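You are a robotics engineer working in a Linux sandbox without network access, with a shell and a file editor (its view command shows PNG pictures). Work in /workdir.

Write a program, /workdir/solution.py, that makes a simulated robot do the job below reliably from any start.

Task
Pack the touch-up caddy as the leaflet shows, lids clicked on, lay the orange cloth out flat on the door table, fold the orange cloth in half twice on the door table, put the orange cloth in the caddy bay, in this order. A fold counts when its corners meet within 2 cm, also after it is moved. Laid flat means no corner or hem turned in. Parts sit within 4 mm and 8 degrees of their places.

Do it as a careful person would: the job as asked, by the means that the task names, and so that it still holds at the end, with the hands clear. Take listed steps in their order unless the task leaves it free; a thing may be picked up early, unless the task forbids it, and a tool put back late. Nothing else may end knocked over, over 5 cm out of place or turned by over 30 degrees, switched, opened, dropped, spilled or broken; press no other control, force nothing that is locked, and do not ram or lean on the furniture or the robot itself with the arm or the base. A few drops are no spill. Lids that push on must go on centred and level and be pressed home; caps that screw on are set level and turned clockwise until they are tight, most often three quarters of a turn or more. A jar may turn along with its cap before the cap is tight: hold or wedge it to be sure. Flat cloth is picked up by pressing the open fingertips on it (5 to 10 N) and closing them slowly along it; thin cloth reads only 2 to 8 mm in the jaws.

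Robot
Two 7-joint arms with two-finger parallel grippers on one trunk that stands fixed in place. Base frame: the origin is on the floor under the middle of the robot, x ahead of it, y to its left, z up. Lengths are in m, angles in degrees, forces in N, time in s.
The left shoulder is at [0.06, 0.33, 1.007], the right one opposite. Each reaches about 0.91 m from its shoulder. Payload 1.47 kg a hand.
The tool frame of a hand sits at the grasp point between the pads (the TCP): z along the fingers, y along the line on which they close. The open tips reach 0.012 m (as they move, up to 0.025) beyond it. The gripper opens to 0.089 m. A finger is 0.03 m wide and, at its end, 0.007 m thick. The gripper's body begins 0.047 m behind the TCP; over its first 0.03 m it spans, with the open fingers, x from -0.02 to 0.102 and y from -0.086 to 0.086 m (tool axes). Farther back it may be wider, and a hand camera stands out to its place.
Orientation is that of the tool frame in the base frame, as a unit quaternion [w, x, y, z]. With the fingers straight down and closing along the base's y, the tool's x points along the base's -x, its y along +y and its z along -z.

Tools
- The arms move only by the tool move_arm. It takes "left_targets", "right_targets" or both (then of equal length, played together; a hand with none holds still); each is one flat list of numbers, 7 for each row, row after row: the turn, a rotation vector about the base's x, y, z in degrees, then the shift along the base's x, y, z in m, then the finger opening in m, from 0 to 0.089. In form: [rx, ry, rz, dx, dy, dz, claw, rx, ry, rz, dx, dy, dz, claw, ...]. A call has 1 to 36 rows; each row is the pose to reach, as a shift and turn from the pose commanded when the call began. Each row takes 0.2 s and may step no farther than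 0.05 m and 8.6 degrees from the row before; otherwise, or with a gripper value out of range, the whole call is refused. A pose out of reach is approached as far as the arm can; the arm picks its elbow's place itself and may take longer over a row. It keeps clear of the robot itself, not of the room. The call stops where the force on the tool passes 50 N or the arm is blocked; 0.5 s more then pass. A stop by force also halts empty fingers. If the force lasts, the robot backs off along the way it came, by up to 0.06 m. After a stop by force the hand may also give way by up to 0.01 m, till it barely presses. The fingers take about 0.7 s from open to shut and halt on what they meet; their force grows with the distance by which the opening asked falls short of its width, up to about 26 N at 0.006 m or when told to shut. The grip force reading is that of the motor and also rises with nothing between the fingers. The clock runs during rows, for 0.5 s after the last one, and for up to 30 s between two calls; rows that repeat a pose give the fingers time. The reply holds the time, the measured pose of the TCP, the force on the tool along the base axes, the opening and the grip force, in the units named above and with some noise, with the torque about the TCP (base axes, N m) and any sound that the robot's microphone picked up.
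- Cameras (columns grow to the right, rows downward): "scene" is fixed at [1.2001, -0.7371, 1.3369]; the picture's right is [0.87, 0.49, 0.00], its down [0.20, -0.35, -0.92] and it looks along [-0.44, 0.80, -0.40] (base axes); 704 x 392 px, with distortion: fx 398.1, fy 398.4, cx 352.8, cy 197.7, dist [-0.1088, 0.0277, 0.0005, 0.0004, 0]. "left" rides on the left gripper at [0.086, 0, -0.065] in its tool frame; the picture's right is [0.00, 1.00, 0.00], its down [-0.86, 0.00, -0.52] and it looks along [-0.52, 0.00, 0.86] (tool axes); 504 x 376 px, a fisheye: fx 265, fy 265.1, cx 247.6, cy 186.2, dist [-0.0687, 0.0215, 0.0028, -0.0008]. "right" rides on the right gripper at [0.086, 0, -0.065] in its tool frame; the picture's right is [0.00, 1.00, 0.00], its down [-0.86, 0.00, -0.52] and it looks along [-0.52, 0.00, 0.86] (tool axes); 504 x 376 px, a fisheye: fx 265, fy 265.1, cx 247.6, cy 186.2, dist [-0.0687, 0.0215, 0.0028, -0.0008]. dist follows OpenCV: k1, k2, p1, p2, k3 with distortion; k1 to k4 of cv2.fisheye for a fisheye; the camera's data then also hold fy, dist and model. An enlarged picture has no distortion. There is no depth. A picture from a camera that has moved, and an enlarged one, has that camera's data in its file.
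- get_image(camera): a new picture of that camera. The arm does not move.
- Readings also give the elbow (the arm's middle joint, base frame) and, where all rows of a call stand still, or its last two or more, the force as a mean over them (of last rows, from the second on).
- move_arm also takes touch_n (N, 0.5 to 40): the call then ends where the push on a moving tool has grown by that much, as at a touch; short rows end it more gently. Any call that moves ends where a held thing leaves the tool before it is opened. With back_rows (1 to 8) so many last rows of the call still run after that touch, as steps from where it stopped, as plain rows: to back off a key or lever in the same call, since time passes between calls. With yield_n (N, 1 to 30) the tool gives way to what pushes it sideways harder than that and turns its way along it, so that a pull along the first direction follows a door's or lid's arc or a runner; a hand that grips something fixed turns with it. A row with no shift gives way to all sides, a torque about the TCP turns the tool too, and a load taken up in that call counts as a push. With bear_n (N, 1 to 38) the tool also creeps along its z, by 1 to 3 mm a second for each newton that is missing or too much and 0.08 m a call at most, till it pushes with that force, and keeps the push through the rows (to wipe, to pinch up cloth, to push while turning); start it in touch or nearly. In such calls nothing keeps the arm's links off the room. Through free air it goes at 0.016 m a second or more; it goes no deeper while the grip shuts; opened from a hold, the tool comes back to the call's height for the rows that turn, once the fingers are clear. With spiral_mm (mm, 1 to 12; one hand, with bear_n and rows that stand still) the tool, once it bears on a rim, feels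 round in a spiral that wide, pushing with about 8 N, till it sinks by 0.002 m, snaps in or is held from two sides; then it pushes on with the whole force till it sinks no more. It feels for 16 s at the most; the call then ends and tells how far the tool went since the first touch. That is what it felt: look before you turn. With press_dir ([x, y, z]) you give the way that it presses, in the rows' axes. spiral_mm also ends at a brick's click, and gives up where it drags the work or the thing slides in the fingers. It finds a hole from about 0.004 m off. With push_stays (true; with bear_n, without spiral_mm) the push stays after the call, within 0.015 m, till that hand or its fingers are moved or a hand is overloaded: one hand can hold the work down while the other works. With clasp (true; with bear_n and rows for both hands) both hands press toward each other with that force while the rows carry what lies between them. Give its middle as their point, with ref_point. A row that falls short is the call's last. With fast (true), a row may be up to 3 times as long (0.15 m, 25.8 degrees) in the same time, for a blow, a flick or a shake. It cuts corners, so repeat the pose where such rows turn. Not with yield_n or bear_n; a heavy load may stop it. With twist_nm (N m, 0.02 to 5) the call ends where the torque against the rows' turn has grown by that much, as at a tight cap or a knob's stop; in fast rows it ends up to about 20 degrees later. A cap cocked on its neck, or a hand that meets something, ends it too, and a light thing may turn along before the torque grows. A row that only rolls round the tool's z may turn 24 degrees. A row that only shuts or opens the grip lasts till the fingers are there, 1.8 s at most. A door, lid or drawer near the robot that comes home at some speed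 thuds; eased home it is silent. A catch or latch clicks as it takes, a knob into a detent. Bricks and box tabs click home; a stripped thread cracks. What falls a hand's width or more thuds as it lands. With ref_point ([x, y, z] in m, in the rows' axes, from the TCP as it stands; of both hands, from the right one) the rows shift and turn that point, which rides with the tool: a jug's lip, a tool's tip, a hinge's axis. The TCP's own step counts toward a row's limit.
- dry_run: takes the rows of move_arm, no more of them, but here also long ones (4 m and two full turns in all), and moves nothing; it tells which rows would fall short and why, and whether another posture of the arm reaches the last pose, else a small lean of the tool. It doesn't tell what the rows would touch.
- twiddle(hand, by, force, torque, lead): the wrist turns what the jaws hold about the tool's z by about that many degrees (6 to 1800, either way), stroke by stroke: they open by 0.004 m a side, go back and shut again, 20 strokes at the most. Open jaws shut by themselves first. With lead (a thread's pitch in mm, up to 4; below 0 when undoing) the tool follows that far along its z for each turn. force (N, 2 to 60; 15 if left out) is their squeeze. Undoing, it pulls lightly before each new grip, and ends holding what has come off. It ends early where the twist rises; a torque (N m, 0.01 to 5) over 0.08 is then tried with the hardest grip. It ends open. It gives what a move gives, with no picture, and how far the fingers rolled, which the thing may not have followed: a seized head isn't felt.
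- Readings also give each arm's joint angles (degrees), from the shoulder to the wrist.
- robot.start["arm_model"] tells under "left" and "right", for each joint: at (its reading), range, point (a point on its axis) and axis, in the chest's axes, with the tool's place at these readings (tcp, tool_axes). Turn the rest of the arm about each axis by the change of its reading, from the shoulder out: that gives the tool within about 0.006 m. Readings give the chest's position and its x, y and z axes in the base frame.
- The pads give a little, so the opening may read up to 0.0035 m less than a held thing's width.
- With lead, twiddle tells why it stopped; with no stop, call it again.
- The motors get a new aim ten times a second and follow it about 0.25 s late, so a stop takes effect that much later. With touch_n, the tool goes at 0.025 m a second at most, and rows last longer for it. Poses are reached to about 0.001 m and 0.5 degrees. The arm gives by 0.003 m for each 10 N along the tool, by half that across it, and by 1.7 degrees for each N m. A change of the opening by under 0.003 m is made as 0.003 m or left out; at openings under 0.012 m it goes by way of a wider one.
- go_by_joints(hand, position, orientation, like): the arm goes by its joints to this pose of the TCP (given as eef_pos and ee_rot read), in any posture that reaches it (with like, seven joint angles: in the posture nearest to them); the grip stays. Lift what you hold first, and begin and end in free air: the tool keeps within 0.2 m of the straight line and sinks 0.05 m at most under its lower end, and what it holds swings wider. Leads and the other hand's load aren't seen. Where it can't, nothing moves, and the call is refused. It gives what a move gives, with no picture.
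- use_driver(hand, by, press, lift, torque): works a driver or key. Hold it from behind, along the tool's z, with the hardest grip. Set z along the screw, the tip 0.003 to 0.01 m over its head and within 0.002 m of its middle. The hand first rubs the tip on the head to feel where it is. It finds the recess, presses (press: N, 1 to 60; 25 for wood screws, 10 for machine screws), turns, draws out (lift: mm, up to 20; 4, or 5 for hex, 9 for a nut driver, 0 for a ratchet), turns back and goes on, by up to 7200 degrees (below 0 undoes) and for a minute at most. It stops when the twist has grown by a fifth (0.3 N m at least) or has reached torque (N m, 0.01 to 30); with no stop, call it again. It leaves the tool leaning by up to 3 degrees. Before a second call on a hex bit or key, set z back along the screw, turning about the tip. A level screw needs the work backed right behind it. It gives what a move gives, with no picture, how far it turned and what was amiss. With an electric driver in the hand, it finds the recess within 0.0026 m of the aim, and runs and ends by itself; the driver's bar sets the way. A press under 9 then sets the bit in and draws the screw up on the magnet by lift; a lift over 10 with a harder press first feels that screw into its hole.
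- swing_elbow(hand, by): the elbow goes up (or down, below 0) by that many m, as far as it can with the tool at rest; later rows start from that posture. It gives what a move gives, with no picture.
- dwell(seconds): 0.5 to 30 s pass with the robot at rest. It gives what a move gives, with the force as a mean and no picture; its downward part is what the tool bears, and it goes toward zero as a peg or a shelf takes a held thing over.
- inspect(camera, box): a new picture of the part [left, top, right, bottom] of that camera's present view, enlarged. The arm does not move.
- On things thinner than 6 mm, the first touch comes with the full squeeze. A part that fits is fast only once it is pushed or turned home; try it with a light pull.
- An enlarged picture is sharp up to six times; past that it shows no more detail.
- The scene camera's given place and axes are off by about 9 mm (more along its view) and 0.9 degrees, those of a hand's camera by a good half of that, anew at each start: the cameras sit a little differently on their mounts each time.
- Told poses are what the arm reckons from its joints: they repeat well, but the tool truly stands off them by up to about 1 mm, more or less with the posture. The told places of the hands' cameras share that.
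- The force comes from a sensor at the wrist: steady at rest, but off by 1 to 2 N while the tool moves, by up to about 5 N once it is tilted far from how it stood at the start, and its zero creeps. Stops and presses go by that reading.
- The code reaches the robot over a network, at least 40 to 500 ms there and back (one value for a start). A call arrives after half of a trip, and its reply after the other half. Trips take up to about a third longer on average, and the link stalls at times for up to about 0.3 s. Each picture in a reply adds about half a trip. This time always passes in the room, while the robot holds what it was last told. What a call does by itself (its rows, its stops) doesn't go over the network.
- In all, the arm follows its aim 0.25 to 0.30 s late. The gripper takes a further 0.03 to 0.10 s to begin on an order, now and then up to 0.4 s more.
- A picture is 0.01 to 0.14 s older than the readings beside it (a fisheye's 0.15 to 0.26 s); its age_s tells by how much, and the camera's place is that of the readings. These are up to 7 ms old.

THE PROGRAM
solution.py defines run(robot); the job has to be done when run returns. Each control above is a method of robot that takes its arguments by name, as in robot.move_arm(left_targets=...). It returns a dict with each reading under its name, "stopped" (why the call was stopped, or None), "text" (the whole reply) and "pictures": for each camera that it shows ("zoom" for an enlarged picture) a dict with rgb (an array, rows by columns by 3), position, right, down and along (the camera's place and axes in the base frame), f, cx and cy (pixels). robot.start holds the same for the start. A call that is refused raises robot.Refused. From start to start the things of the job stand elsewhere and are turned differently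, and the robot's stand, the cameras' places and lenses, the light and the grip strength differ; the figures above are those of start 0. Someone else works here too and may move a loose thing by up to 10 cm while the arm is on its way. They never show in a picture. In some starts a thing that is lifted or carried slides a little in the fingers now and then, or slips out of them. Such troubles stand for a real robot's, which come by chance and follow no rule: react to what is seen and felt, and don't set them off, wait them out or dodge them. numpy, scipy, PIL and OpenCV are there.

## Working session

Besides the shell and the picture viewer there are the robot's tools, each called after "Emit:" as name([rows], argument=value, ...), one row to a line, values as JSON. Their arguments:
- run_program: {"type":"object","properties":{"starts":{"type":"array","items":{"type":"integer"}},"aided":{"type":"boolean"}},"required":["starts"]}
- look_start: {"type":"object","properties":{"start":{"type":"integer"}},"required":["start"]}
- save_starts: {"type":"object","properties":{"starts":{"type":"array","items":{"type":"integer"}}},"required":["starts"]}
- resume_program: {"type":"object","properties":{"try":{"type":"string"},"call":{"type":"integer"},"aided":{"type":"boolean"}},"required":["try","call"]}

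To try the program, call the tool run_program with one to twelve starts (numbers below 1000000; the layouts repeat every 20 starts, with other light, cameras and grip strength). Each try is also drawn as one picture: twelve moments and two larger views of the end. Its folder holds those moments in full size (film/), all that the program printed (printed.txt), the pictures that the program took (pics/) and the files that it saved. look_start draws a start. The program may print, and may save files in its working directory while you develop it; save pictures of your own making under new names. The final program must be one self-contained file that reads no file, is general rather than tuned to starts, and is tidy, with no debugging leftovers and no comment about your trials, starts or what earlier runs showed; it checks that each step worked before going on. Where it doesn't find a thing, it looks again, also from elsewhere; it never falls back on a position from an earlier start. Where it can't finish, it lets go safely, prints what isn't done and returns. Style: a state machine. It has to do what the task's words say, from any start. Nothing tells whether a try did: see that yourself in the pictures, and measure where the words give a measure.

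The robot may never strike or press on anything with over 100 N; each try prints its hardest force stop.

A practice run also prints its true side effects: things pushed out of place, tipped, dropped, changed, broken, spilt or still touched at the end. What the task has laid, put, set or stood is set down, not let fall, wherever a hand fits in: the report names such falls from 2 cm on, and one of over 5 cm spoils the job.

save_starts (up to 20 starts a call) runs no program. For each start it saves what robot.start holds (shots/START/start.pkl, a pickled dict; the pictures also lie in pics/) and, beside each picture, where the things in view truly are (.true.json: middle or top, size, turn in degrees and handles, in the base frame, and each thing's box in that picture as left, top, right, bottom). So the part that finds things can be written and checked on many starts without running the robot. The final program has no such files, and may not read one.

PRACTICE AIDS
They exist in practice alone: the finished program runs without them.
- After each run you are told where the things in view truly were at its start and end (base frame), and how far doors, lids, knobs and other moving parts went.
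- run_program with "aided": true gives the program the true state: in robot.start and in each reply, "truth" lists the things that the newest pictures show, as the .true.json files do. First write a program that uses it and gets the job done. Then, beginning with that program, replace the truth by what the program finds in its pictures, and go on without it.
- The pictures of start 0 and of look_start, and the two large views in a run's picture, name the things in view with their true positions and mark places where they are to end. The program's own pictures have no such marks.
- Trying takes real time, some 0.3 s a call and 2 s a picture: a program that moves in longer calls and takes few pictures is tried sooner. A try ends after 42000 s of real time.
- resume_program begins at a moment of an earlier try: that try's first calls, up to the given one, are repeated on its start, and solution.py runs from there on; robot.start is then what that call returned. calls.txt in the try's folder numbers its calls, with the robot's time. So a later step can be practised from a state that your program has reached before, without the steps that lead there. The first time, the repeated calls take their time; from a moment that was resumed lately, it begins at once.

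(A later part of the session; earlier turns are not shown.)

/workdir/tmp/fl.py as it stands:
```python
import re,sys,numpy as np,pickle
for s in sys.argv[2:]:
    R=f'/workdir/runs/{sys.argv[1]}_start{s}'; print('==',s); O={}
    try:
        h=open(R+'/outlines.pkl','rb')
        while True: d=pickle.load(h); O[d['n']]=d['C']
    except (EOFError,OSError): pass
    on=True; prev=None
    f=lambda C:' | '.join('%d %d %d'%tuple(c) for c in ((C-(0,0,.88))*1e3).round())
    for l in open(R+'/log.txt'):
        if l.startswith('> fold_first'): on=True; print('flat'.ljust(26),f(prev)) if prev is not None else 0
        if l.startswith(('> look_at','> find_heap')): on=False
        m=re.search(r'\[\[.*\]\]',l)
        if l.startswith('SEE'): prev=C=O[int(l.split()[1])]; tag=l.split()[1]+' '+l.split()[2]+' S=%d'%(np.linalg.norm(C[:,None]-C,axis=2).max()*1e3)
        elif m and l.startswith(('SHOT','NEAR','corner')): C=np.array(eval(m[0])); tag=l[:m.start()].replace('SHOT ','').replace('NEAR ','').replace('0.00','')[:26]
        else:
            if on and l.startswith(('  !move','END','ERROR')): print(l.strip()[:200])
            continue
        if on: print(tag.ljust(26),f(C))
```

```bash
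cd /workdir; python tmp/fl.py 037 300 302 303 305 307 309 314 318 | cut -c1-260; sed -n 275,312p src/g_fold.py; cat src/e_cloth.py
```

```text
== 300
!move 175.0 {'left': array([ -1.,  -1., -20.])} []
!move 209.4 {'left': array([ -1.,  -0., -23.])} ['heard: snap']
!move 235.6 {'left': array([  0.,  -1., -21.])} []
flat                       732 264 2 | 418 249 1 | 435 -61 1 | 736 -42 10
10 up 21 21                697 354 15 | 692 356 17 | 384 311 17 | 400 280 25
11 check_first_fold S=317  697 241 1 | 694 242 1 | 380 241 3 | 382 236 1
12 slid                    669 243 1 | 666 244 1 | 352 242 -1 | 363 235 -14
13 scooped                 667 243 1 | 664 244 1 | 361 238 27 | 363 233 24
corner [0.539 0.242] [0.54 541 245 1 | 538 245 1 | 385 239 152 | 384 234 150
corner [0.54  0.243] [0.54 541 245 1 | 538 245 1 | 512 239 68 | 511 234 68
16 over 23 21              541 245 1 | 538 245 1 | 530 242 33 | 528 237 33
17 check_second_fold S=14  541 245 1 | 538 245 1 | 544 243 1 | 537 237 12
18 slid                    508 244 1 | 505 245 1 | 511 242 1 | 504 237 12
19 scooped                 503 243 1 | 500 244 1 | 506 241 2 | 498 235 12
20 lifted 32 0.0888        496 242 31 | 497 241 30 | 504 237 25 | 522 228 32
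21 over 32 0.0888          609 509 32 | 606 508 31 | 601 498 25 | 590 483 32
22 laid 32 0.0888          616 617 6 | 611 616 6 | 608 609 6 | 599 614 17
23 check_bay S=20          616 617 6 | 611 616 6 | 608 609 6 | 599 614 17
== 302
!move 72.6 {'left': array([-1., -0., -5.])} []
!move 217.0 {'left': array([ -1.,  -1., -22.])} []
!move 223.1 {'left': array([ -1.,  -1., -35.])} []
!move 252.8 {'left': array([ -0.,   0., -21.])} []
!move 284.7 {'left': array([ -1.,   1., -23.])} []
flat                       730 221 1 | 423 220 1 | 422 -91 6 | 729 -83 8
14 up 2 2                  695 357 18 | 688 357 23 | 383 315 22 | 395 302 22
15 check_first_fold S=313  693 238 1 | 691 240 1 | 380 238 7 | 383 237 1
16 slid                    665 239 1 | 663 242 1 | 354 238 -8 | 362 235 -12
17 scooped                 662 239 1 | 659 242 1 | 358 232 29 | 361 234 23
corner [0.537 0.241] [0.54 536 242 1 | 533 245 1 | 382 234 154 | 381 235 148
corner [0.54  0.248] [0.53 536 242 1 | 534 245 1 | 513 240 71 | 510 242 68
20 over 24 2               538 241 1 | 536 242 1 | 529 240 36 | 526 241 33
21 check_second_fold S=12  539 242 1 | 538 245 1 | 546 243 5 | 536 242 13
22 slid                    508 239 1 | 508 242 1 | 515 241 5 | 505 239 13
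23 scooped                 504 241 1 | 503 243 1 | 508 242 6 | 498 240 13
24 lifted 32 0.0888        505 242 29 | 504 235 27 | 521 237 22 | 535 232 30
25 over 32 0.0888          608 457 32 | 600 459 30 | 601 439 24 | 595 427 32
26 laid 32 0.0888          614 564 6 | 608 558 6 | 610 556 9 | 604 563 17
27 check_bay S=15          614 564 6 | 609 558 6 | 610 556 9 | 604 562 17
== 303
!move 197.5 {'left': array([ -0.,  -0., -20.])} []
!move 226.5 {'left': array([ -0.,  -1., -23.])} []
!move 233.4 {'left': array([  0.,  -1., -38.])} []
!move 262.0 {'left': array([  0.,  -1., -21.])} []
flat                       432 -53 5 | 417 257 1 | 732 262 1 | 734 -49 2
6 up 19 19                 384 328 22 | 693 360 18 | 695 358 15 | 393 296 20
7 check_first_fold S=313   384 239 5 | 696 240 2 | 694 239 1 | 383 237 1
8 slid                     355 238 -4 | 667 245 2 | 666 244 1 | 355 236 -8
9 scooped                  360 237 27 | 662 246 2 | 662 245 1 | 361 233 24
corner [0.539 0.242] [0.53 384 237 153 | 535 245 2 | 536 244 1 | 383 233 152
corner [0.537 0.246] [0.53 510 242 70 | 536 245 2 | 536 244 1 | 509 238 70
12 over 19 19              526 243 35 | 538 244 3 | 537 243 1 | 525 239 35
13 check_second_fold S=7   544 244 3 | 538 244 2 | 537 243 1 | 540 242 6
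14 slid                    509 242 3 | 503 242 2 | 502 241 1 | 505 240 6
15 scooped                 504 241 4 | 503 243 3 | 502 242 1 | 497 239 7
16 lifted 35 0.0888        518 235 27 | 509 237 27 | 508 239 30 | 536 228 36
17 over 32 0.0888          597 489 27 | 601 500 27 | 605 501 32 | 597 483 37
18 laid 32 0.0888          610 610 8 | 613 613 8 | 617 616 6 | 607 616 11
19 check_bay S=11          610 610 8 | 613 613 7 | 617 616 6 | 607 616 11
== 305
!move 286.6 {'left': array([-36.,  -0.,   1.])} ['left hand out of reach, approached as far as the arm can: row 4 (row 4: joint 1 at its end (1 is at the shoulder); short by 0.007 m and 1.0 degrees)']
!move 330.8 {'left': array([ -1.,  -1., -21.])} ['heard: snap']
!move 356.1 {'left': array([ -1.,   0., -20.])} []
!move 377.9 {'left': array([ -1.,  -0., -24.])} []
flat                       739 -21 6 | 735 286 1 | 424 279 1 | 432 -33 1
7 up 2 2                   399 310 16 | 698 355 20 | 707 367 34 | 400 317 17
8 check_first_fold S=314   396 235 1 | 708 215 1 | 710 218 1 | 397 241 3
flat                       732 -25 5 | 732 286 1 | 418 287 1 | 422 -27 1
12 up 2 2                  394 288 17 | 694 363 16 | 696 364 19 | 394 294 22
13 check_first_fold S=318  379 240 1 | 695 241 1 | 697 242 1 | 383 239 3
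14 slid                    355 240 -11 | 667 246 1 | 668 246 2 | 353 240 0
15 scooped                 361 238 26 | 664 246 1 | 664 245 2 | 360 237 28
corner [0.539 0.24 ] [0.54 385 239 153 | 539 244 1 | 539 244 2 | 385 238 154
corner [0.54  0.242] [0.54 513 240 71 | 539 244 1 | 539 244 2 | 514 239 70
18 over 23 2               528 239 35 | 538 244 1 | 538 243 3 | 529 239 35
19 check_second_fold S=10  545 241 8 | 538 244 1 | 538 244 2 | 546 241 3
20 slid                    508 241 8 | 502 244 1 | 503 244 2 | 510 242 3
21 scooped                 503 242 8 | 502 245 1 | 502 244 2 | 506 242 3
22 lifted 31 0.0889        534 239 34 | 491 234 28 | 497 235 28 | 525 239 28
23 over 31 0.0889          599 481 32 | 595 524 28 | 596 517 27 | 604 491 28
24 laid 31 0.0889          608 612 14 | 611 614 6 | 609 610 7 | 610 609 8
25 check_bay S=9           608 611 14 | 611 614 6 | 609 610 7 | 609 609 9
== 307
!move 214.1 {'left': array([ -2.,   0., -26.])} ['row 4 (left hand): the held thing left the tool; the commanded pose is now the measured one']
!move 239.3 {'left': array([ -1.,  -0., -24.])} []
!move 268.1 {'left': array([ -0.,   1., -22.])} []
flat                       727 280 1 | 423 274 1 | 427 -33 5 | 735 -31 4
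9 up 2 2                   693 363 18 | 681 360 22 | 383 320 21 | 392 289 16
10 check_first_fold S=310  689 237 1 | 676 227 2 | 381 237 4 | 378 237 1
flat                       728 -37 4 | 420 -18 12 | 432 286 9 | 729 272 2
21 up 2 2                  389 294 18 | 397 321 22 | 696 363 24 | 690 351 22
22 check_first_fold S=317  378 237 1 | 387 238 12 | 695 239 10 | 690 240 1
23 slid                    355 237 -10 | 361 238 12 | 668 235 12 | 664 237 1
24 scooped                 361 234 25 | 363 236 23 | 663 237 11 | 662 237 1
corner [0.537 0.242] [0.54 381 234 150 | 382 236 146 | 536 238 11 | 535 238 1
corner [0.541 0.24 ] [0.53 512 233 69 | 510 235 64 | 536 238 12 | 535 238 1
27 over 23 2               525 233 34 | 522 235 29 | 534 237 14 | 535 238 1
28 check_second_fold S=15  537 232 15 | 538 235 7 | 535 238 8 | 535 238 1
29 slid                    507 234 15 | 508 237 7 | 505 240 8 | 505 240 1
30 scooped                 500 233 14 | 503 236 7 | 500 239 9 | 500 239 1
31 lifted 32 0.0888        521 231 30 | 507 233 28 | 492 233 27 | 479 228 30
32 over 32 0.0888          594 481 30 | 597 499 27 | 596 513 26 | 591 525 30
33 laid 32 0.0888          600 611 19 | 603 609 12 | 606 612 13 | 607 614 6
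34 check_bay S=15          600 611 19 | 603 609 12 | 606 612 14 | 607 614 6
!move 883.7 {'right': array([112.,  13.,   0.])} ['row 11 (right hand): the held thing left the tool; the commanded pose is now the measured one']
== 309
!move 189.2 {'left': array([ -1.,   1., -18.])} []
!move 204.5 {'left': array([-23.,  -1.,   0.])} ['left hand out of reach, approached as far as the arm can: row 5 (row 5: joint 1 at its end (1 is at the shoulder); short by 0.008 m and 2.0 degrees)']
!move 252.2 {'left': array([ -2.,  -0., -20.])} []
!move 276.2 {'left': array([ -1.,  -0., -21.])} []
flat                       425 164 1 | 427 -149 2 | 741 -137 1 | 728 170 4
10 up 21 21                683 367 17 | 380 302 31 | 386 298 20 | 690 364 17
11 check_first_fold S=318  681 239 4 | 368 219 5 | 371 220 1 | 686 239 1
== 314
!move 230.6 {'left': array([ -0.,   0., -20.])} []
!move 253.4 {'left': array([ -1.,  -1., -24.])} []
!move 259.4 {'left': array([ -2.,  -1., -37.])} []
!move 283.7 {'left': array([ -0.,  -1., -22.])} ['heard: snap']
flat                       433 -57 1 | 420 258 6 | 728 266 4 | 730 -37 10
12 up 19 19                392 296 18 | 690 383 19 | 692 369 16 | 398 287 27
13 check_first_fold S=313  382 242 1 | 695 239 9 | 694 239 1 | 383 235 1
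14 slid                    353 241 -7 | 665 243 8 | 665 243 1 | 361 231 -12
15 scooped                 358 239 31 | 661 245 8 | 663 244 1 | 363 231 23
corner [0.541 0.243] [0.53 385 240 159 | 533 243 8 | 534 243 1 | 384 232 150
corner [0.538 0.243] [0.53 514 240 74 | 533 243 7 | 534 243 1 | 509 232 68
18 over 24 19              528 241 39 | 534 242 11 | 535 242 1 | 523 232 33
19 check_second_fold S=18  545 273 5 | 532 277 3 | 532 271 1 | 534 262 13
20 slid                    516 257 5 | 503 262 3 | 503 257 1 | 504 248 13
21 scooped                 510 256 6 | 502 263 5 | 502 257 1 | 496 246 13
22 lifted 29 0.0888        529 252 27 | 512 254 31 | 504 254 35 | 540 238 41
23 over 29 0.0888          602 483 26 | 607 502 30 | 607 512 35 | 586 472 41
24 laid 29 0.0888          611 609 11 | 616 616 10 | 616 622 6 | 599 621 19
25 check_bay S=20          611 609 11 | 616 616 10 | 616 622 6 | 599 621 18
== 318
!move 194.4 {'left': array([  0.,  -2., -21.])} []
!move 222.3 {'left': array([ -1.,  -1., -20.])} []
!move 228.4 {'left': array([ -1.,  -1., -30.])} []
!move 253.8 {'left': array([ -1.,  -1., -25.])} ['heard: snap', 'row 4 (left hand): the held thing left the tool; the commanded pose is now the measured one']
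flat                       427 -50 8 | 738 -42 1 | 734 269 1 | 421 259 1
5 up 2 2                   386 316 17 | 397 295 15 | 699 354 17 | 692 360 19
6 check_first_fold S=315   382 241 8 | 383 239 2 | 697 239 1 | 693 240 1
7 slid                     351 240 2 | 354 238 -5 | 669 240 1 | 664 240 1
8 scooped                  359 237 28 | 360 235 25 | 664 241 1 | 659 242 1
corner [0.539 0.239] [0.53 383 236 153 | 383 234 151 | 539 242 1 | 534 243 1
corner [0.538 0.243] [0.54 511 239 69 | 510 238 69 | 539 242 1 | 534 243 1
11 over 24 2               530 238 35 | 529 237 35 | 541 241 1 | 537 241 2
12 check_second_fold S=11  565 208 1 | 560 207 3 | 558 210 1 | 554 210 2
13 slid                    515 226 1 | 510 224 3 | 509 226 1 | 505 226 2
14 scooped                 508 225 1 | 502 224 3 | 503 227 1 | 499 227 2
15 lifted 32 0.0888        523 218 27 | 531 212 30 | 517 223 33 | 516 218 31
16 over 32 0.0888          600 498 27 | 595 490 29 | 609 506 34 | 600 507 30
17 laid 32 0.0888          613 610 6 | 608 612 8 | 618 619 6 | 609 615 6
18 check_bay S=12          613 610 6 | 608 612 8 | 618 619 6 | 609 615 6
        for doubt, *hem in sorted(outline.hems(), key=lambda hem: hem[0]):
            spots, apex = at_hem(*hem), abs(cross(hem - ends[0], ends[1] - ends[0])).argmax()
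            if doubled and (outline.share < 0.51 or self.failures > 1) and self.chance.random() < 0.8:   # the layers' corners lie on each other
                spots[apex] = hem[apex] + self.chance.uniform(0.06, 0.08) * unit(outline.middle - hem[apex])
            if doubt < (7 if doubled else 2.2 * (self.last != 'hem')):
                dbg('hem', length(spots[apex] - hem[apex]))  #dbg
                yield 'hem', *spots
        way = unit(ends[1] - ends[0])
        if length(ends[1] - ends[0]) > 0.335 and self.last != 'diagonal':
            yield 'diagonal', ends[0] + 0.03 * way, ends[1] - 0.03 * way

    def pair(self, middle, angle, apart, height, yaw=-90, lean=(0, 0)):
        """Poses of both hands on a line at that angle, the left one ahead. Their yaw counts from the line; near the parked stand they lean away from it."""
        spots = [middle + side * apart / 2 * along(angle) for side in (1, -1)]
        return {arm: carrying(xy, height, angle + yaw, (max(lean[0], 250 * (xy[0] - 0.66)), lean[1])) for arm, xy in zip(self.rig.arms, spots)}

    def carry(self, pairs, **options):
        return self.rig.move({arm: [pair[arm] for pair in pairs] for arm in pairs[0]}, **options)

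    def lay_from_both_hands(self):
        """Hangs the cloth from both hands, pulls it taut and draws it out on the table, the same face up.

        Where it can, it draws it up over the table's edge, which combs out corners that are tucked under."""
        rig, (a, b) = self.rig, (pinch.held for pinch in self.pinches)
        if not self.pinch(self.pinches):
            self.missed += self.pinches
            return self.look_at_cloth
        self.last, self.missed = self.next, []
        angle, apart, middle = heading(a - b), length(a - b) - 0.008, (a + b) / 2
        toward_robot = (self.outline.middle - middle) @ along(angle - 90) > (-0.05 if self.last == 'diagonal' else -0.02)
        top, height = np.array([0.69 if toward_robot else 0.45, self.y]), 0.27 if self.last == 'diagonal' else 0.335
        lean = (10 * toward_robot, 0)
        self.carry([self.pair((middle + top) / 2, (angle + 90) / 2, apart, 0.6 * height), self.pair(top, 90, apart, height, lean=2 * np.array(lean))], still=1)
        before, spread = self.left.p[1] - self.right.p[1], np.array([0, (0.39 - apart) / 2, 0])
        if min(self.left.width, self.right.width) > HOLDING:
            rig.move({self.left: [(self.left.p + spread, None)], self.right: [(self.right.p - spread, None)]}, step=0.02, touch_n=2)
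            apart += self.left.p[1] - self.right.p[1] - before - 0.003
        dbg('taut', self.last, toward_robot, round(apart, 3), self.left.width, self.right.width)  #dbg


# ---------------------------------------------------------------- the cloth as it is seen

SIDE = 0.31


@dataclass
class Tip:
    index: int          # on the rim
    xy: np.ndarray
    inward: np.ndarray
    angle: float
    doubt: float        # that it is a corner of the cloth, in degrees


def cloth_mask(plan, wood):
    """The largest orange patch. Beyond the table's edge it has to differ from the reddish floor as well."""
    tint, x = tints(cv2.GaussianBlur(plan.rgb, (0, 0), 0.8)) - wood, plan.grid[..., 0]
    orange = plan.seen & (tint[..., 0] > 0.18) & (tint[..., 2] > -1.2) & ((x > TABLE_NEAR + 0.008) | (tint[..., 1] > 0.24)) & (x < TABLE_FAR - 0.03)
    orange = cv2.morphologyEx(orange.astype(np.uint8), cv2.MORPH_CLOSE, np.ones((3, 3), np.uint8))
    contours = sorted(cv2.findContours(orange, cv2.RETR_EXTERNAL, cv2.CHAIN_APPROX_NONE)[0], key=cv2.contourArea)
    return cv2.drawContours(np.zeros_like(orange), contours[-1:], -1, 1, -1)


def fit_line(points):
    """Direction and a point of the line through the points."""
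    return cv2.fitLine(points * 1e3, cv2.DIST_HUBER, 0, 0.01, 0.01).reshape(2, 2) / [[1.0], [1e3]]


def table_edge(view, y):
    """The x of the table's near edge."""
    plan = Map(view, (TABLE_NEAR, y), (0.02, 0.18))
    change = length(gaussian_filter1d(tints(plan.rgb) * (3, 3, 1), 1.5, axis=0, order=1))
    return plan.grid[np.median(change[:, abs(plan.grid[0, :, 1] - y) > 0.09], 1).argmax(), 0, 0]


def corner_of(points, angle):
    """Of the points that cover a piece of cloth, the corner that lies ahead and to the left as seen along that angle."""
    local = turned(points, -angle)
    return turned(local[(abs(local - local[local.sum(1).argmax()]) < 0.025).all(1)].max(0), angle)


class Outline:
    """The cloth's silhouette: its rim, anticlockwise in steps of a millimetre, the tips that stand out of it and the four sides that fit it."""

    def __init__(self, plan, mask):
        self.plan = plan  #dbg
        self.share = mask.sum() * plan.cell ** 2 / SIDE ** 2
        self.middle = plan.grid[mask > 0].mean(0)
        contour = max(cv2.findContours(mask, cv2.RETR_EXTERNAL, cv2.CHAIN_APPROX_NONE)[0], key=len)
        rim = gaussian_filter1d(plan.xy(contour[:, 0]), 1.0, axis=0, mode='wrap')
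        rim = rim if cross(rim, np.roll(rim, -1, 0)).sum() > 0 else rim[::-1]
        rim = np.vstack([rim, rim[:1]])
        run = np.r_[0, np.cumsum(length(np.diff(rim, axis=0)))]
        self.rim = np.stack([np.interp(np.arange(0, run[-1], 0.001), run, axis) for axis in rim.T], 1)
        self.tips = self.find_tips()
        self.corners = self.fit_corners()
        self.sides = length(self.corners - np.roll(self.corners, 1, 0))
        self.gaps = np.array([self.gap(corner) for corner in self.corners])

    def find_tips(self):
        def bend(span):
            back, ahead = (unit(np.roll(self.rim, k, 0) - self.rim) for k in (span, -span))
            return np.degrees(np.arctan2(cross(ahead, back), (ahead * back).sum(1))) % 360, unit(ahead + back)

        (close, _), (wide, inward), (widest, _) = bend(8), bend(25), bend(45)
        angles, tips = (wide + close) / 2, []
        while angles.min() < 145 or not tips:
            i = angles.argmin()
            tips.append(Tip(i, self.rim[i], inward[i], angles[i], (abs(close[i] - 100) + abs(wide[i] - 92) + abs(widest[i] - 90)) / 3))
            angles[np.arange(i - 20, i + 21) % len(angles)] = 180
        return tips

    def fit_corners(self):
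        box = cv2.boxPoints(cv2.minAreaRect(self.rim.astype(np.float32))).astype(float)
        box = box if cross(box[1] - box[0], box[2] - box[1]) > 0 else box[::-1]
        lines = []
        for a, b in zip(box, np.roll(box, -1, 0)):
            run, depth = (self.rim - a) @ (b - a) / length(b - a) ** 2, cross(unit(b - a), self.rim - a)
            side = self.rim[(abs(run - 0.5) < 0.36) & (depth < 0.3 * length(box - np.roll(box, 1, 0)).min())]
            lines.append(fit_line(side if len(side) > 30 else np.array([a, b])))
        crossings = [p + u * cross(q - p, v) / cross(u, v) if abs(cross(u, v)) > 0.7 else corner for corner, (u, p), (v, q) in zip(box, np.roll(lines, 1, 0), lines)]
        return np.array(crossings, float)

    def gap(self, corner):
        """How far the rim falls short of a corner, or of the point where the two hems next to it would meet."""
        nearest = length(self.rim - corner).argmin()
        (u, p), (v, q) = (fit_line(self.rim.take(nearest + side * np.arange(18, 60), 0, mode='wrap')) for side in (-1, 1))
        blunt = -self.depth(p + u * cross(q - p, v) / cross(u, v)) if abs(cross(u, v)) > 0.85 else 0.015
        return max(-self.depth(corner), blunt, 0)

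    def depth(self, xy):
        """How far a spot lies inside the rim."""
        return cv2.pointPolygonTest((self.rim * 1e3).astype(np.float32), tuple(xy * 1e3), True) / 1e3

    def nearest(self, spots):
        return self.rim[length(np.asarray(spots)[:, None] - self.rim).argmin(1)]

    def midline(self, toward):
        """The middle of the side that faces a direction, and that of the opposite side."""
        middles = self.nearest((self.corners + np.roll(self.corners, -1, 0)) / 2)
        first = (middles @ along(toward)).argmax()
        return middles[first], middles[first - 2]

    def halving(self):
        """The left and the right end of the crease that best brings the near corners to the far ones, and by how much they would miss."""
        corners = np.roll(self.corners, -(self.corners @ (1, 1)).argmax(), 0)
        tips = self.nearest(corners)
        far_left, near_left, near_right, far_right = (corners + tips) / 2
        middle = (corners + tips).mean(0) / 2
        angle = heading(far_left + far_right - near_left - near_right + turned(far_left + near_left - far_right - near_right, -90))
        rim, tips = (own(np.r_[middle, angle], points) for points in (self.rim, tips))
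        reach = rim[abs(rim[:, 0]) < 0.01, 1]
        return *(middle + np.outer((reach.max(), reach.min()), along(angle + 90))), length(tips[[0, 3]] - tips[[1, 2]] * (-1, 1)).max()

    def is_flat(self, slack):
        """Whether the cloth shows its whole face, with full corners, and is square enough to be folded."""
        tips = self.nearest(self.corners)
        whole = self.share > 0.98 and length(tips - np.roll(tips, 1, 0)).min() > SIDE - 0.011 - slack
        return whole and self.gaps.max() < 0.009 + slack / 2 and self.halving()[2] < 0.007 + slack

    def is_quartered(self):
        """Whether the cloth lies in four layers of which none stands out."""
        return 0.235 < self.share < 0.2655 and abs(self.sides - SIDE / 2).max() < 0.0105 and self.gaps.max() < 0.013

    def outward(self, i):
        """The direction in which the side from corner i - 1 to corner i faces."""
        return turned(unit(self.corners[i] - self.corners[i - 1]), -90)

    def ends(self):
        """The two points of the rim that lie farthest apart."""
        rim = self.rim[::3]
        apart = length(rim[:, None] - rim)
        return rim[list(np.unravel_index(apart.argmax(), apart.shape))]

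    def hems(self):
        """(doubt, a, b) for all stretches of the rim that could be a whole hem from corner a to corner b."""
        for a, b in permutations(self.tips, 2):
            stretch = np.roll(self.rim, -a.index, 0)[:(b.index - a.index) % len(self.rim) + 1]
            span, way = length(b.xy - a.xy), unit(b.xy - a.xy)
            if 0.22 < span < SIDE + 0.02 and len(stretch) < 360:
                sharper, blunter = sorted((a.angle, b.angle))
                bow = abs(cross(way, stretch - a.xy)).max()
                yield abs(span - 0.3) / 0.025 + bow / 0.015 + max(sharper - 100, 0) / 5 + max(blunter - 105, 0) / 20 + 0.8 * abs(way[0]), a.xy, b.xy


# ---------------------------------------------------------------- how to pinch the cloth

PINCH, SCOOP = 0.042, 0.075                # openings from which the fingers pinch, and take an overhang
BITE = 0.022                               # how much of an overhang the fingers take
OFF_TABLE = TABLE_NEAR - 0.025             # x at which the cloth hangs in front of the table
HOLDING = 0.0007                           # least opening with cloth between the shut fingers


@dataclass
class Pinch:
    arm: Arm
    xy: np.ndarray
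    floor: float
    yaw: float
    tilt: float
    opening: float
    inward: np.ndarray   # the finger on this side keeps its place while the other one closes on it; zero: both move

    @property
    def held(self):
        """Where the fingers meet."""
        closing = along(self.yaw + 90)
        return self.xy + self.opening / 2 * closing * np.sign(closing @ self.inward)

    def pose(self, height, claw):
        xy = self.held + (self.xy - self.held) * claw / self.opening
        return (*tip_pose(xy, self.floor + height, self.yaw, self.tilt, claw), claw)


def plan_pinch(arm, xy, floor, yaws, opening, inward, cloud):
    """The pinch at the first of the yaws that the arm reaches fairly upright and clear of the points, or None."""
    choices = []
    for rank, yaw in enumerate(yaws):
        pinch = Pinch(arm, xy, floor, yaw, 0.0, opening, np.asarray(inward))
        pinch.tilt = max(arm.least_tilt(spot, floor, yaw) for spot in (xy, pinch.held))
        if pinch.tilt <= 32 and clearance(*pinch.pose(0, opening), near(cloud, xy, 0.2)) > 0.003:
            choices.append((rank + max(pinch.tilt - 16, 0) / 4, pinch))
    return min(choices, key=lambda choice: choice[0])[1] if choices and xy[0] > TABLE_NEAR + 0.02 else None


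def around(yaw, most):
    """Angles that stray ever farther from a yaw, to both sides."""
    return yaw + np.array(sorted(range(-most, most + 1, 15), key=abs))
```

```bash
cd /workdir; cat dev/sheet.py; python dev/sheet.py 6 330 runs/037_start301/see{07,08,09,10,11,12}.png runs/037_start314/see{06,07,08,09,10,11}.png runs/037_start317/see{09,10,11,12,13,14}.png runs/037_start302/see{09,10,11,12,13,15}.png; cp tmp/z.png tmp/z1.png;  python dev/sheet.py 6 330 runs/037_start311/see{04,05,06,07,08,09,10,12,13,14,15,16,17,18}.png runs/037_start309/see{09,10,11,14,15,16,17,21,22,23}.png
```

```text
import sys,glob
from PIL import Image, ImageDraw
def sheet(fs,out='/workdir/tmp/z.png',cols=3,w=504,h=None):
    ims=[Image.open(f).convert('RGB') for f in fs]
    ims=[im.resize((w,int(im.height*w/im.width)),Image.LANCZOS) if im.width!=w else im for im in ims]
    rows=[ims[i:i+cols] for i in range(0,len(ims),cols)]
    H=sum(max(i.height for i in r) for r in rows)
    W=Image.new('RGB',(w*min(cols,len(ims)),H)); y=0;k=0
    for r in rows:
        for j,im in enumerate(r):
            W.paste(im,(j*w,y)); ImageDraw.Draw(W).text((j*w+3,y+2),fs[k].split('/')[-1][:-4],fill=(255,255,0)); k+=1
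        y+=max(i.height for i in r)
    W.save(out)
if __name__=='__main__':
    cols=int(sys.argv[1]); w=int(sys.argv[2]); sheet(sys.argv[3:],cols=cols,w=w)
```

View /workdir/tmp/z1.png

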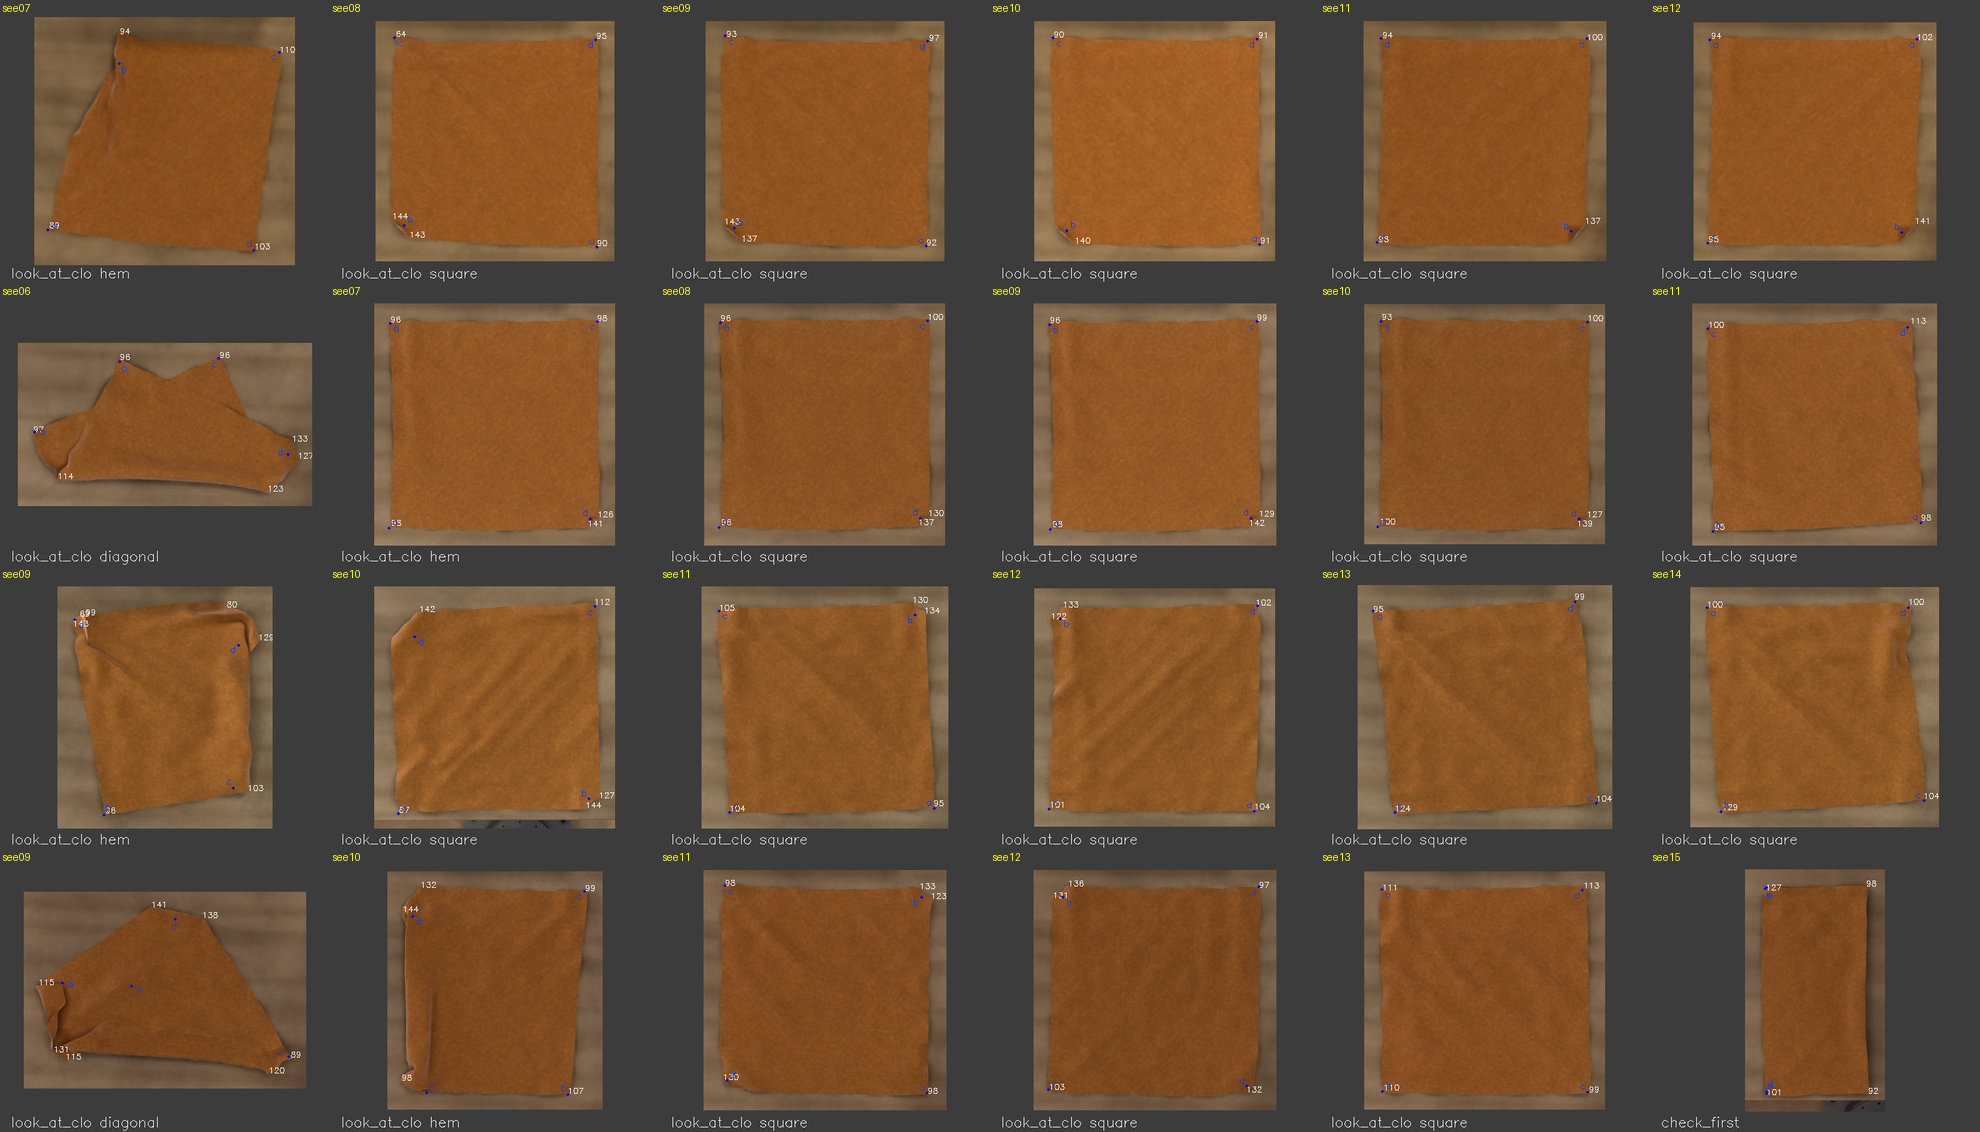

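View /workdir/tmp/z.png

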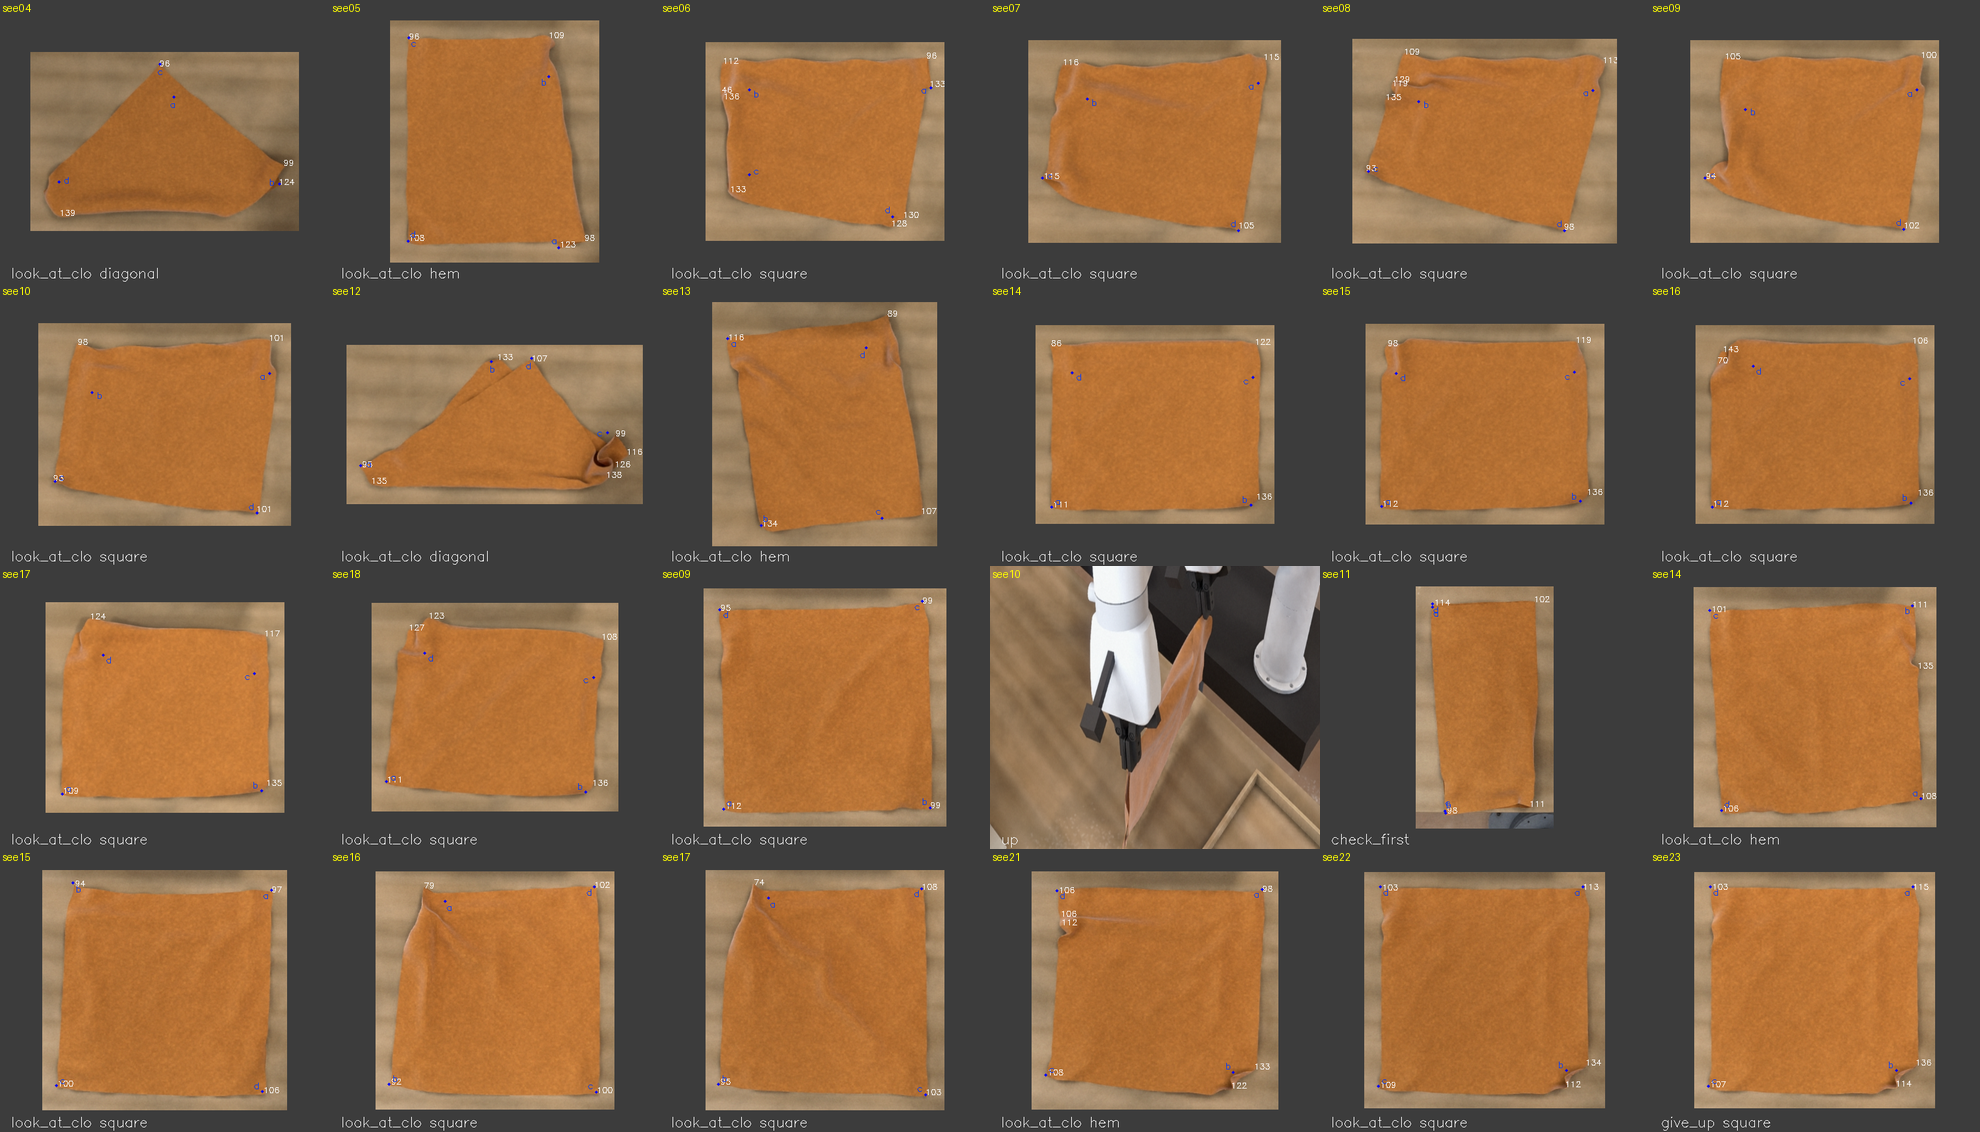

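```bash
cd /workdir; for v in 028 030 033; do echo "--- $v"; awk '/def stroke/{f=1} f{print} f&&/return self.look_at_cloth/{exit}' src_$v/g_fold.py | cut -c1-220; done; grep -h -A3 -B1 '^stroke' runs/030_start*/log.txt | grep -E '^(SEE|stroke)' | sed -E 's/ t [0-9.]+//; s/sides \[[^]]*\]//; s/ d \[[^]]*\]//' | cut -c1-130 | head -40
```

```text
--- 028
    def stroke_corners(self):
        """At each corner that falls short, one fingertip holds the cloth down while the other one strokes outward."""
        outline = self.outline
        self.strokes += 1
        for corner, gap in zip(outline.corners, outline.gaps):
            inward = unit(outline.corners.mean(0) - corner)
            xy = corner + (max(2 * gap + 0.024, 0.075) - STROKE / 2) * inward
            arms = self.rig.arms[::1 if corner[1] > self.y else -1]
            strokes = [self.plan(arm, xy, [wrap(heading(inward) + 90, 180)], STROKE, inward) for arm in arms if gap > 0.0055]
            for stroke in [stroke for stroke in strokes if stroke][:1]:
                dbg('stroke', stroke.arm.side, corner, gap, stroke.yaw, stroke.tilt)  #dbg
                if self.approach([stroke], 0):
                    self.unpinch([stroke])
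                self.rig.go(stroke.arm, (*self.rest(stroke.arm), WIDE))
        return self.look_at_cloth
--- 030
    def stroke_corners(self):
        """At each corner that falls short, one fingertip holds the cloth down while the other one strokes outward."""
        outline = self.outline
        self.strokes += 1
        for corner, gap in zip(outline.corners, outline.gaps):
            inward = unit(outline.corners.mean(0) - corner)
            xy = corner + (max(2 * gap + 0.024, 0.075) - STROKE / 2) * inward
            arms = self.rig.arms[::1 if corner[1] > self.y else -1]
            strokes = [self.plan(arm, xy, [wrap(heading(inward) + 90, 180)], STROKE, inward) for arm in arms if gap > self.BLUNT]
            for stroke in [stroke for stroke in strokes if stroke][:1]:
                dbg('stroke', stroke.arm.side, corner, gap, stroke.yaw, stroke.tilt)  #dbg
                if self.approach([stroke], 0):
                    self.unpinch([stroke])
                self.rig.go(stroke.arm, (*self.rest(stroke.arm), WIDE))
        return self.look_at_cloth
--- 033
    def stroke_corners(self):
        """At each corner that falls short, one hand holds the cloth down while a fingertip of the other one strokes outward."""
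        outline = self.outline
        self.stroked = outline.gaps.max()
        for corner, gap in zip(outline.corners[outline.gaps > self.BLUNT], outline.gaps[outline.gaps > self.BLUNT]):
            inward = unit(outline.corners.mean(0) - corner)
            arm, other = self.rig.arms[::1 if inward[1] < 0 else -1]
            yaw, first = wrap(heading(inward) + 90, 180), corner + max(2 * gap + 0.024, 0.075) * inward
            aside = turned(inward, 90) * np.sign(cross(inward, corner - arm.shoulder[:2]))

            def stroke(xy, height, lean):
                return one_finger(xy, height + np.sin(np.radians(lean)) @ (FINGERTIP, HALF_FINGER), leaning(lean[1] * aside - lean[0] * inward) @ tool(yaw), WIDE, inward)

            lean = next((lean for lean in sorted(product(range(8, 33, 4), range(0, 21, 4)), key=sum) if arm.reaches(*stroke(corner, 0, lean)[:2])), None)
            hold = self.plan(other, corner + 0.34 * inward, [yaw], 0.01)
            dbg('stroke', arm.side, corner, gap, yaw, lean, bool(hold))  #dbg
            if lean and hold and self.plan(arm, corner + 0.04 * inward, [yaw], WIDE):
                steps = [(first, 0.008, 0.008), (first, 0.008, -0.004), (first, -0.0015, -0.004)]
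                steps += [(xy, -0.0015, -0.004) for xy in np.linspace(first, corner, 8)] + [(corner, 0.01, -0.004), (corner, 0.03, 0.03)]
                if not self.rig.move({arm: [stroke(first, height, lean) for height in (0.1, 0.03)], other: [hold.pose(height, 0.01) for height in (0.1, 0.03)]}):
                    self.rig.move({arm: [stroke(xy, height, lean) for xy, height, _ in steps], other: [hold.pose(height, 0.01) for *_, height in steps]})
                self.raise_hands(self.rig.arms)
        return self.look_at_cloth
stroke left [0.414 0.258] 0.006789940730120402 49.22257496823272 0.0
stroke right [ 0.743 -0.031] 0.008365758729698702 48.14302975214213 10.0
SEE 5 look_at_cloth square share 1.019  gaps [3. 0. 6. 2.] 0.99 z [1. 3. 5. 1.]
stroke right [ 0.417 -0.019] 0.020718876493338274 -51.108183401712466 0.0
SEE 14 look_at_cloth hem share 0.967  gaps [21.  4. 15.  4.] 0.93 z [ 1.  2.  1. 23.]
stroke right [ 0.418 -0.04 ] 0.01389930973062065 -45.32344234974221 0.0
stroke left [0.731 0.274] 0.006571262319314535 -44.48636689085234 0.0
stroke right [ 0.697 -0.05 ] 0.007886948224071192 45.640462448005906 0.0
SEE 4 look_at_cloth hem share 1.026  gaps [3. 4. 3. 2.] 1.0 z [10.  1.  1.  2.]
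stroke right [ 0.721 -0.074] 0.04581399412467437 40.731947615943 0.0
stroke left [0.433 0.257] 0.007039173768423133 41.18334135110052 0.0
SEE 12 look_at_cloth square share 0.982  gaps [ 4. 44.  6.  2.] 0.95 z [7. 1. 3. 1.]
stroke left [0.686 0.284] 0.023742162621157296 -42.843057444971606 0.0
stroke right [ 0.73  -0.039] 0.007494716322405715 43.47229026820105 8.0
stroke left [0.733 0.273] 0.0069445719994000845 -46.41520148150573 0.0
stroke left [0.422 0.286] 0.007724292335864362 43.474366284624836 0.0
stroke right [ 0.413 -0.042] 0.009496405519267299 -47.90331073136565 0.0
stroke right [ 0.729 -0.055] 0.006714032257552064 43.02692900253885 6.0
SEE 13 look_at_cloth square share 1.011  gaps [1. 5. 3. 3.] 0.98 z [17.  8.  1.  1.]
stroke left [0.417 0.163] 0.007281830904880006 49.055522712578835 0.0
stroke right [ 0.745 -0.131] 0.008678485860900094 47.46466231127914 2.0
stroke left [0.409 0.149] 0.010756718764151782 53.60818517613154 0.0
stroke right [ 0.465 -0.165] 0.007847523879754835 -34.17273252450022 0.0
stroke right [ 0.751 -0.094] 0.008929660948240553 55.520165234475826 6.0
stroke left [0.416 0.267] 0.026938594020624082 47.25644605327153 0.0
SEE 6 look_at_cloth hem share 1.005  gaps [22.  1.  3.  4.] 0.98 z [ 9.  1.  1. 14.]
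stroke left [0.416 0.256] 0.025363459234570757 46.525116686864635 0.0
stroke right [ 0.734 -0.039] 0.03379501829153978 47.71372710398498 6.0
SEE 8 look_at_cloth square share 1.016  gaps [22.  2.  4.  3.] 0.99 z [ 9.  1.  1. 15.]
stroke left [0.416 0.265] 0.025367834915191734 46.33225469472535 0.0
stroke right [ 0.732 -0.036] 0.030496465886430044 46.35841569012473 6.0
SEE 10 look_at_cloth square share 1.008  gaps [13.  3. 19.  6.] 0.98 z [ 9.  1.  1. 21.]
stroke right [ 0.421 -0.037] 0.015649606935699237 -49.428286337301586 0.0
stroke left [0.729 0.232] 0.015 -48.12973598152669 0.0
SEE 12 look_at_cloth square share 0.930  gaps [17.  5. 15.  1.] 0.9 z [ 7.  4.  3. 22.]
stroke right [ 0.735 -0.044] 0.01540958614840427 44.817389887917784 8.0
SEE 14 look_at_cloth square share 1.028  gaps [ 2.  3. 14.  4.] 1.0 z [5. 4. 1. 8.]
stroke right [ 0.727 -0.098] 0.007019383819800056 45.063611684150885 2.0
SEE 9 look_at_cloth square share 1.022  gaps [8. 3. 6. 5.] 1.0 z [ 1. 14.  1.  1.]
stroke right [ 0.725 -0.035] 0.013603318264505771 42.39822835935365 6.0
```

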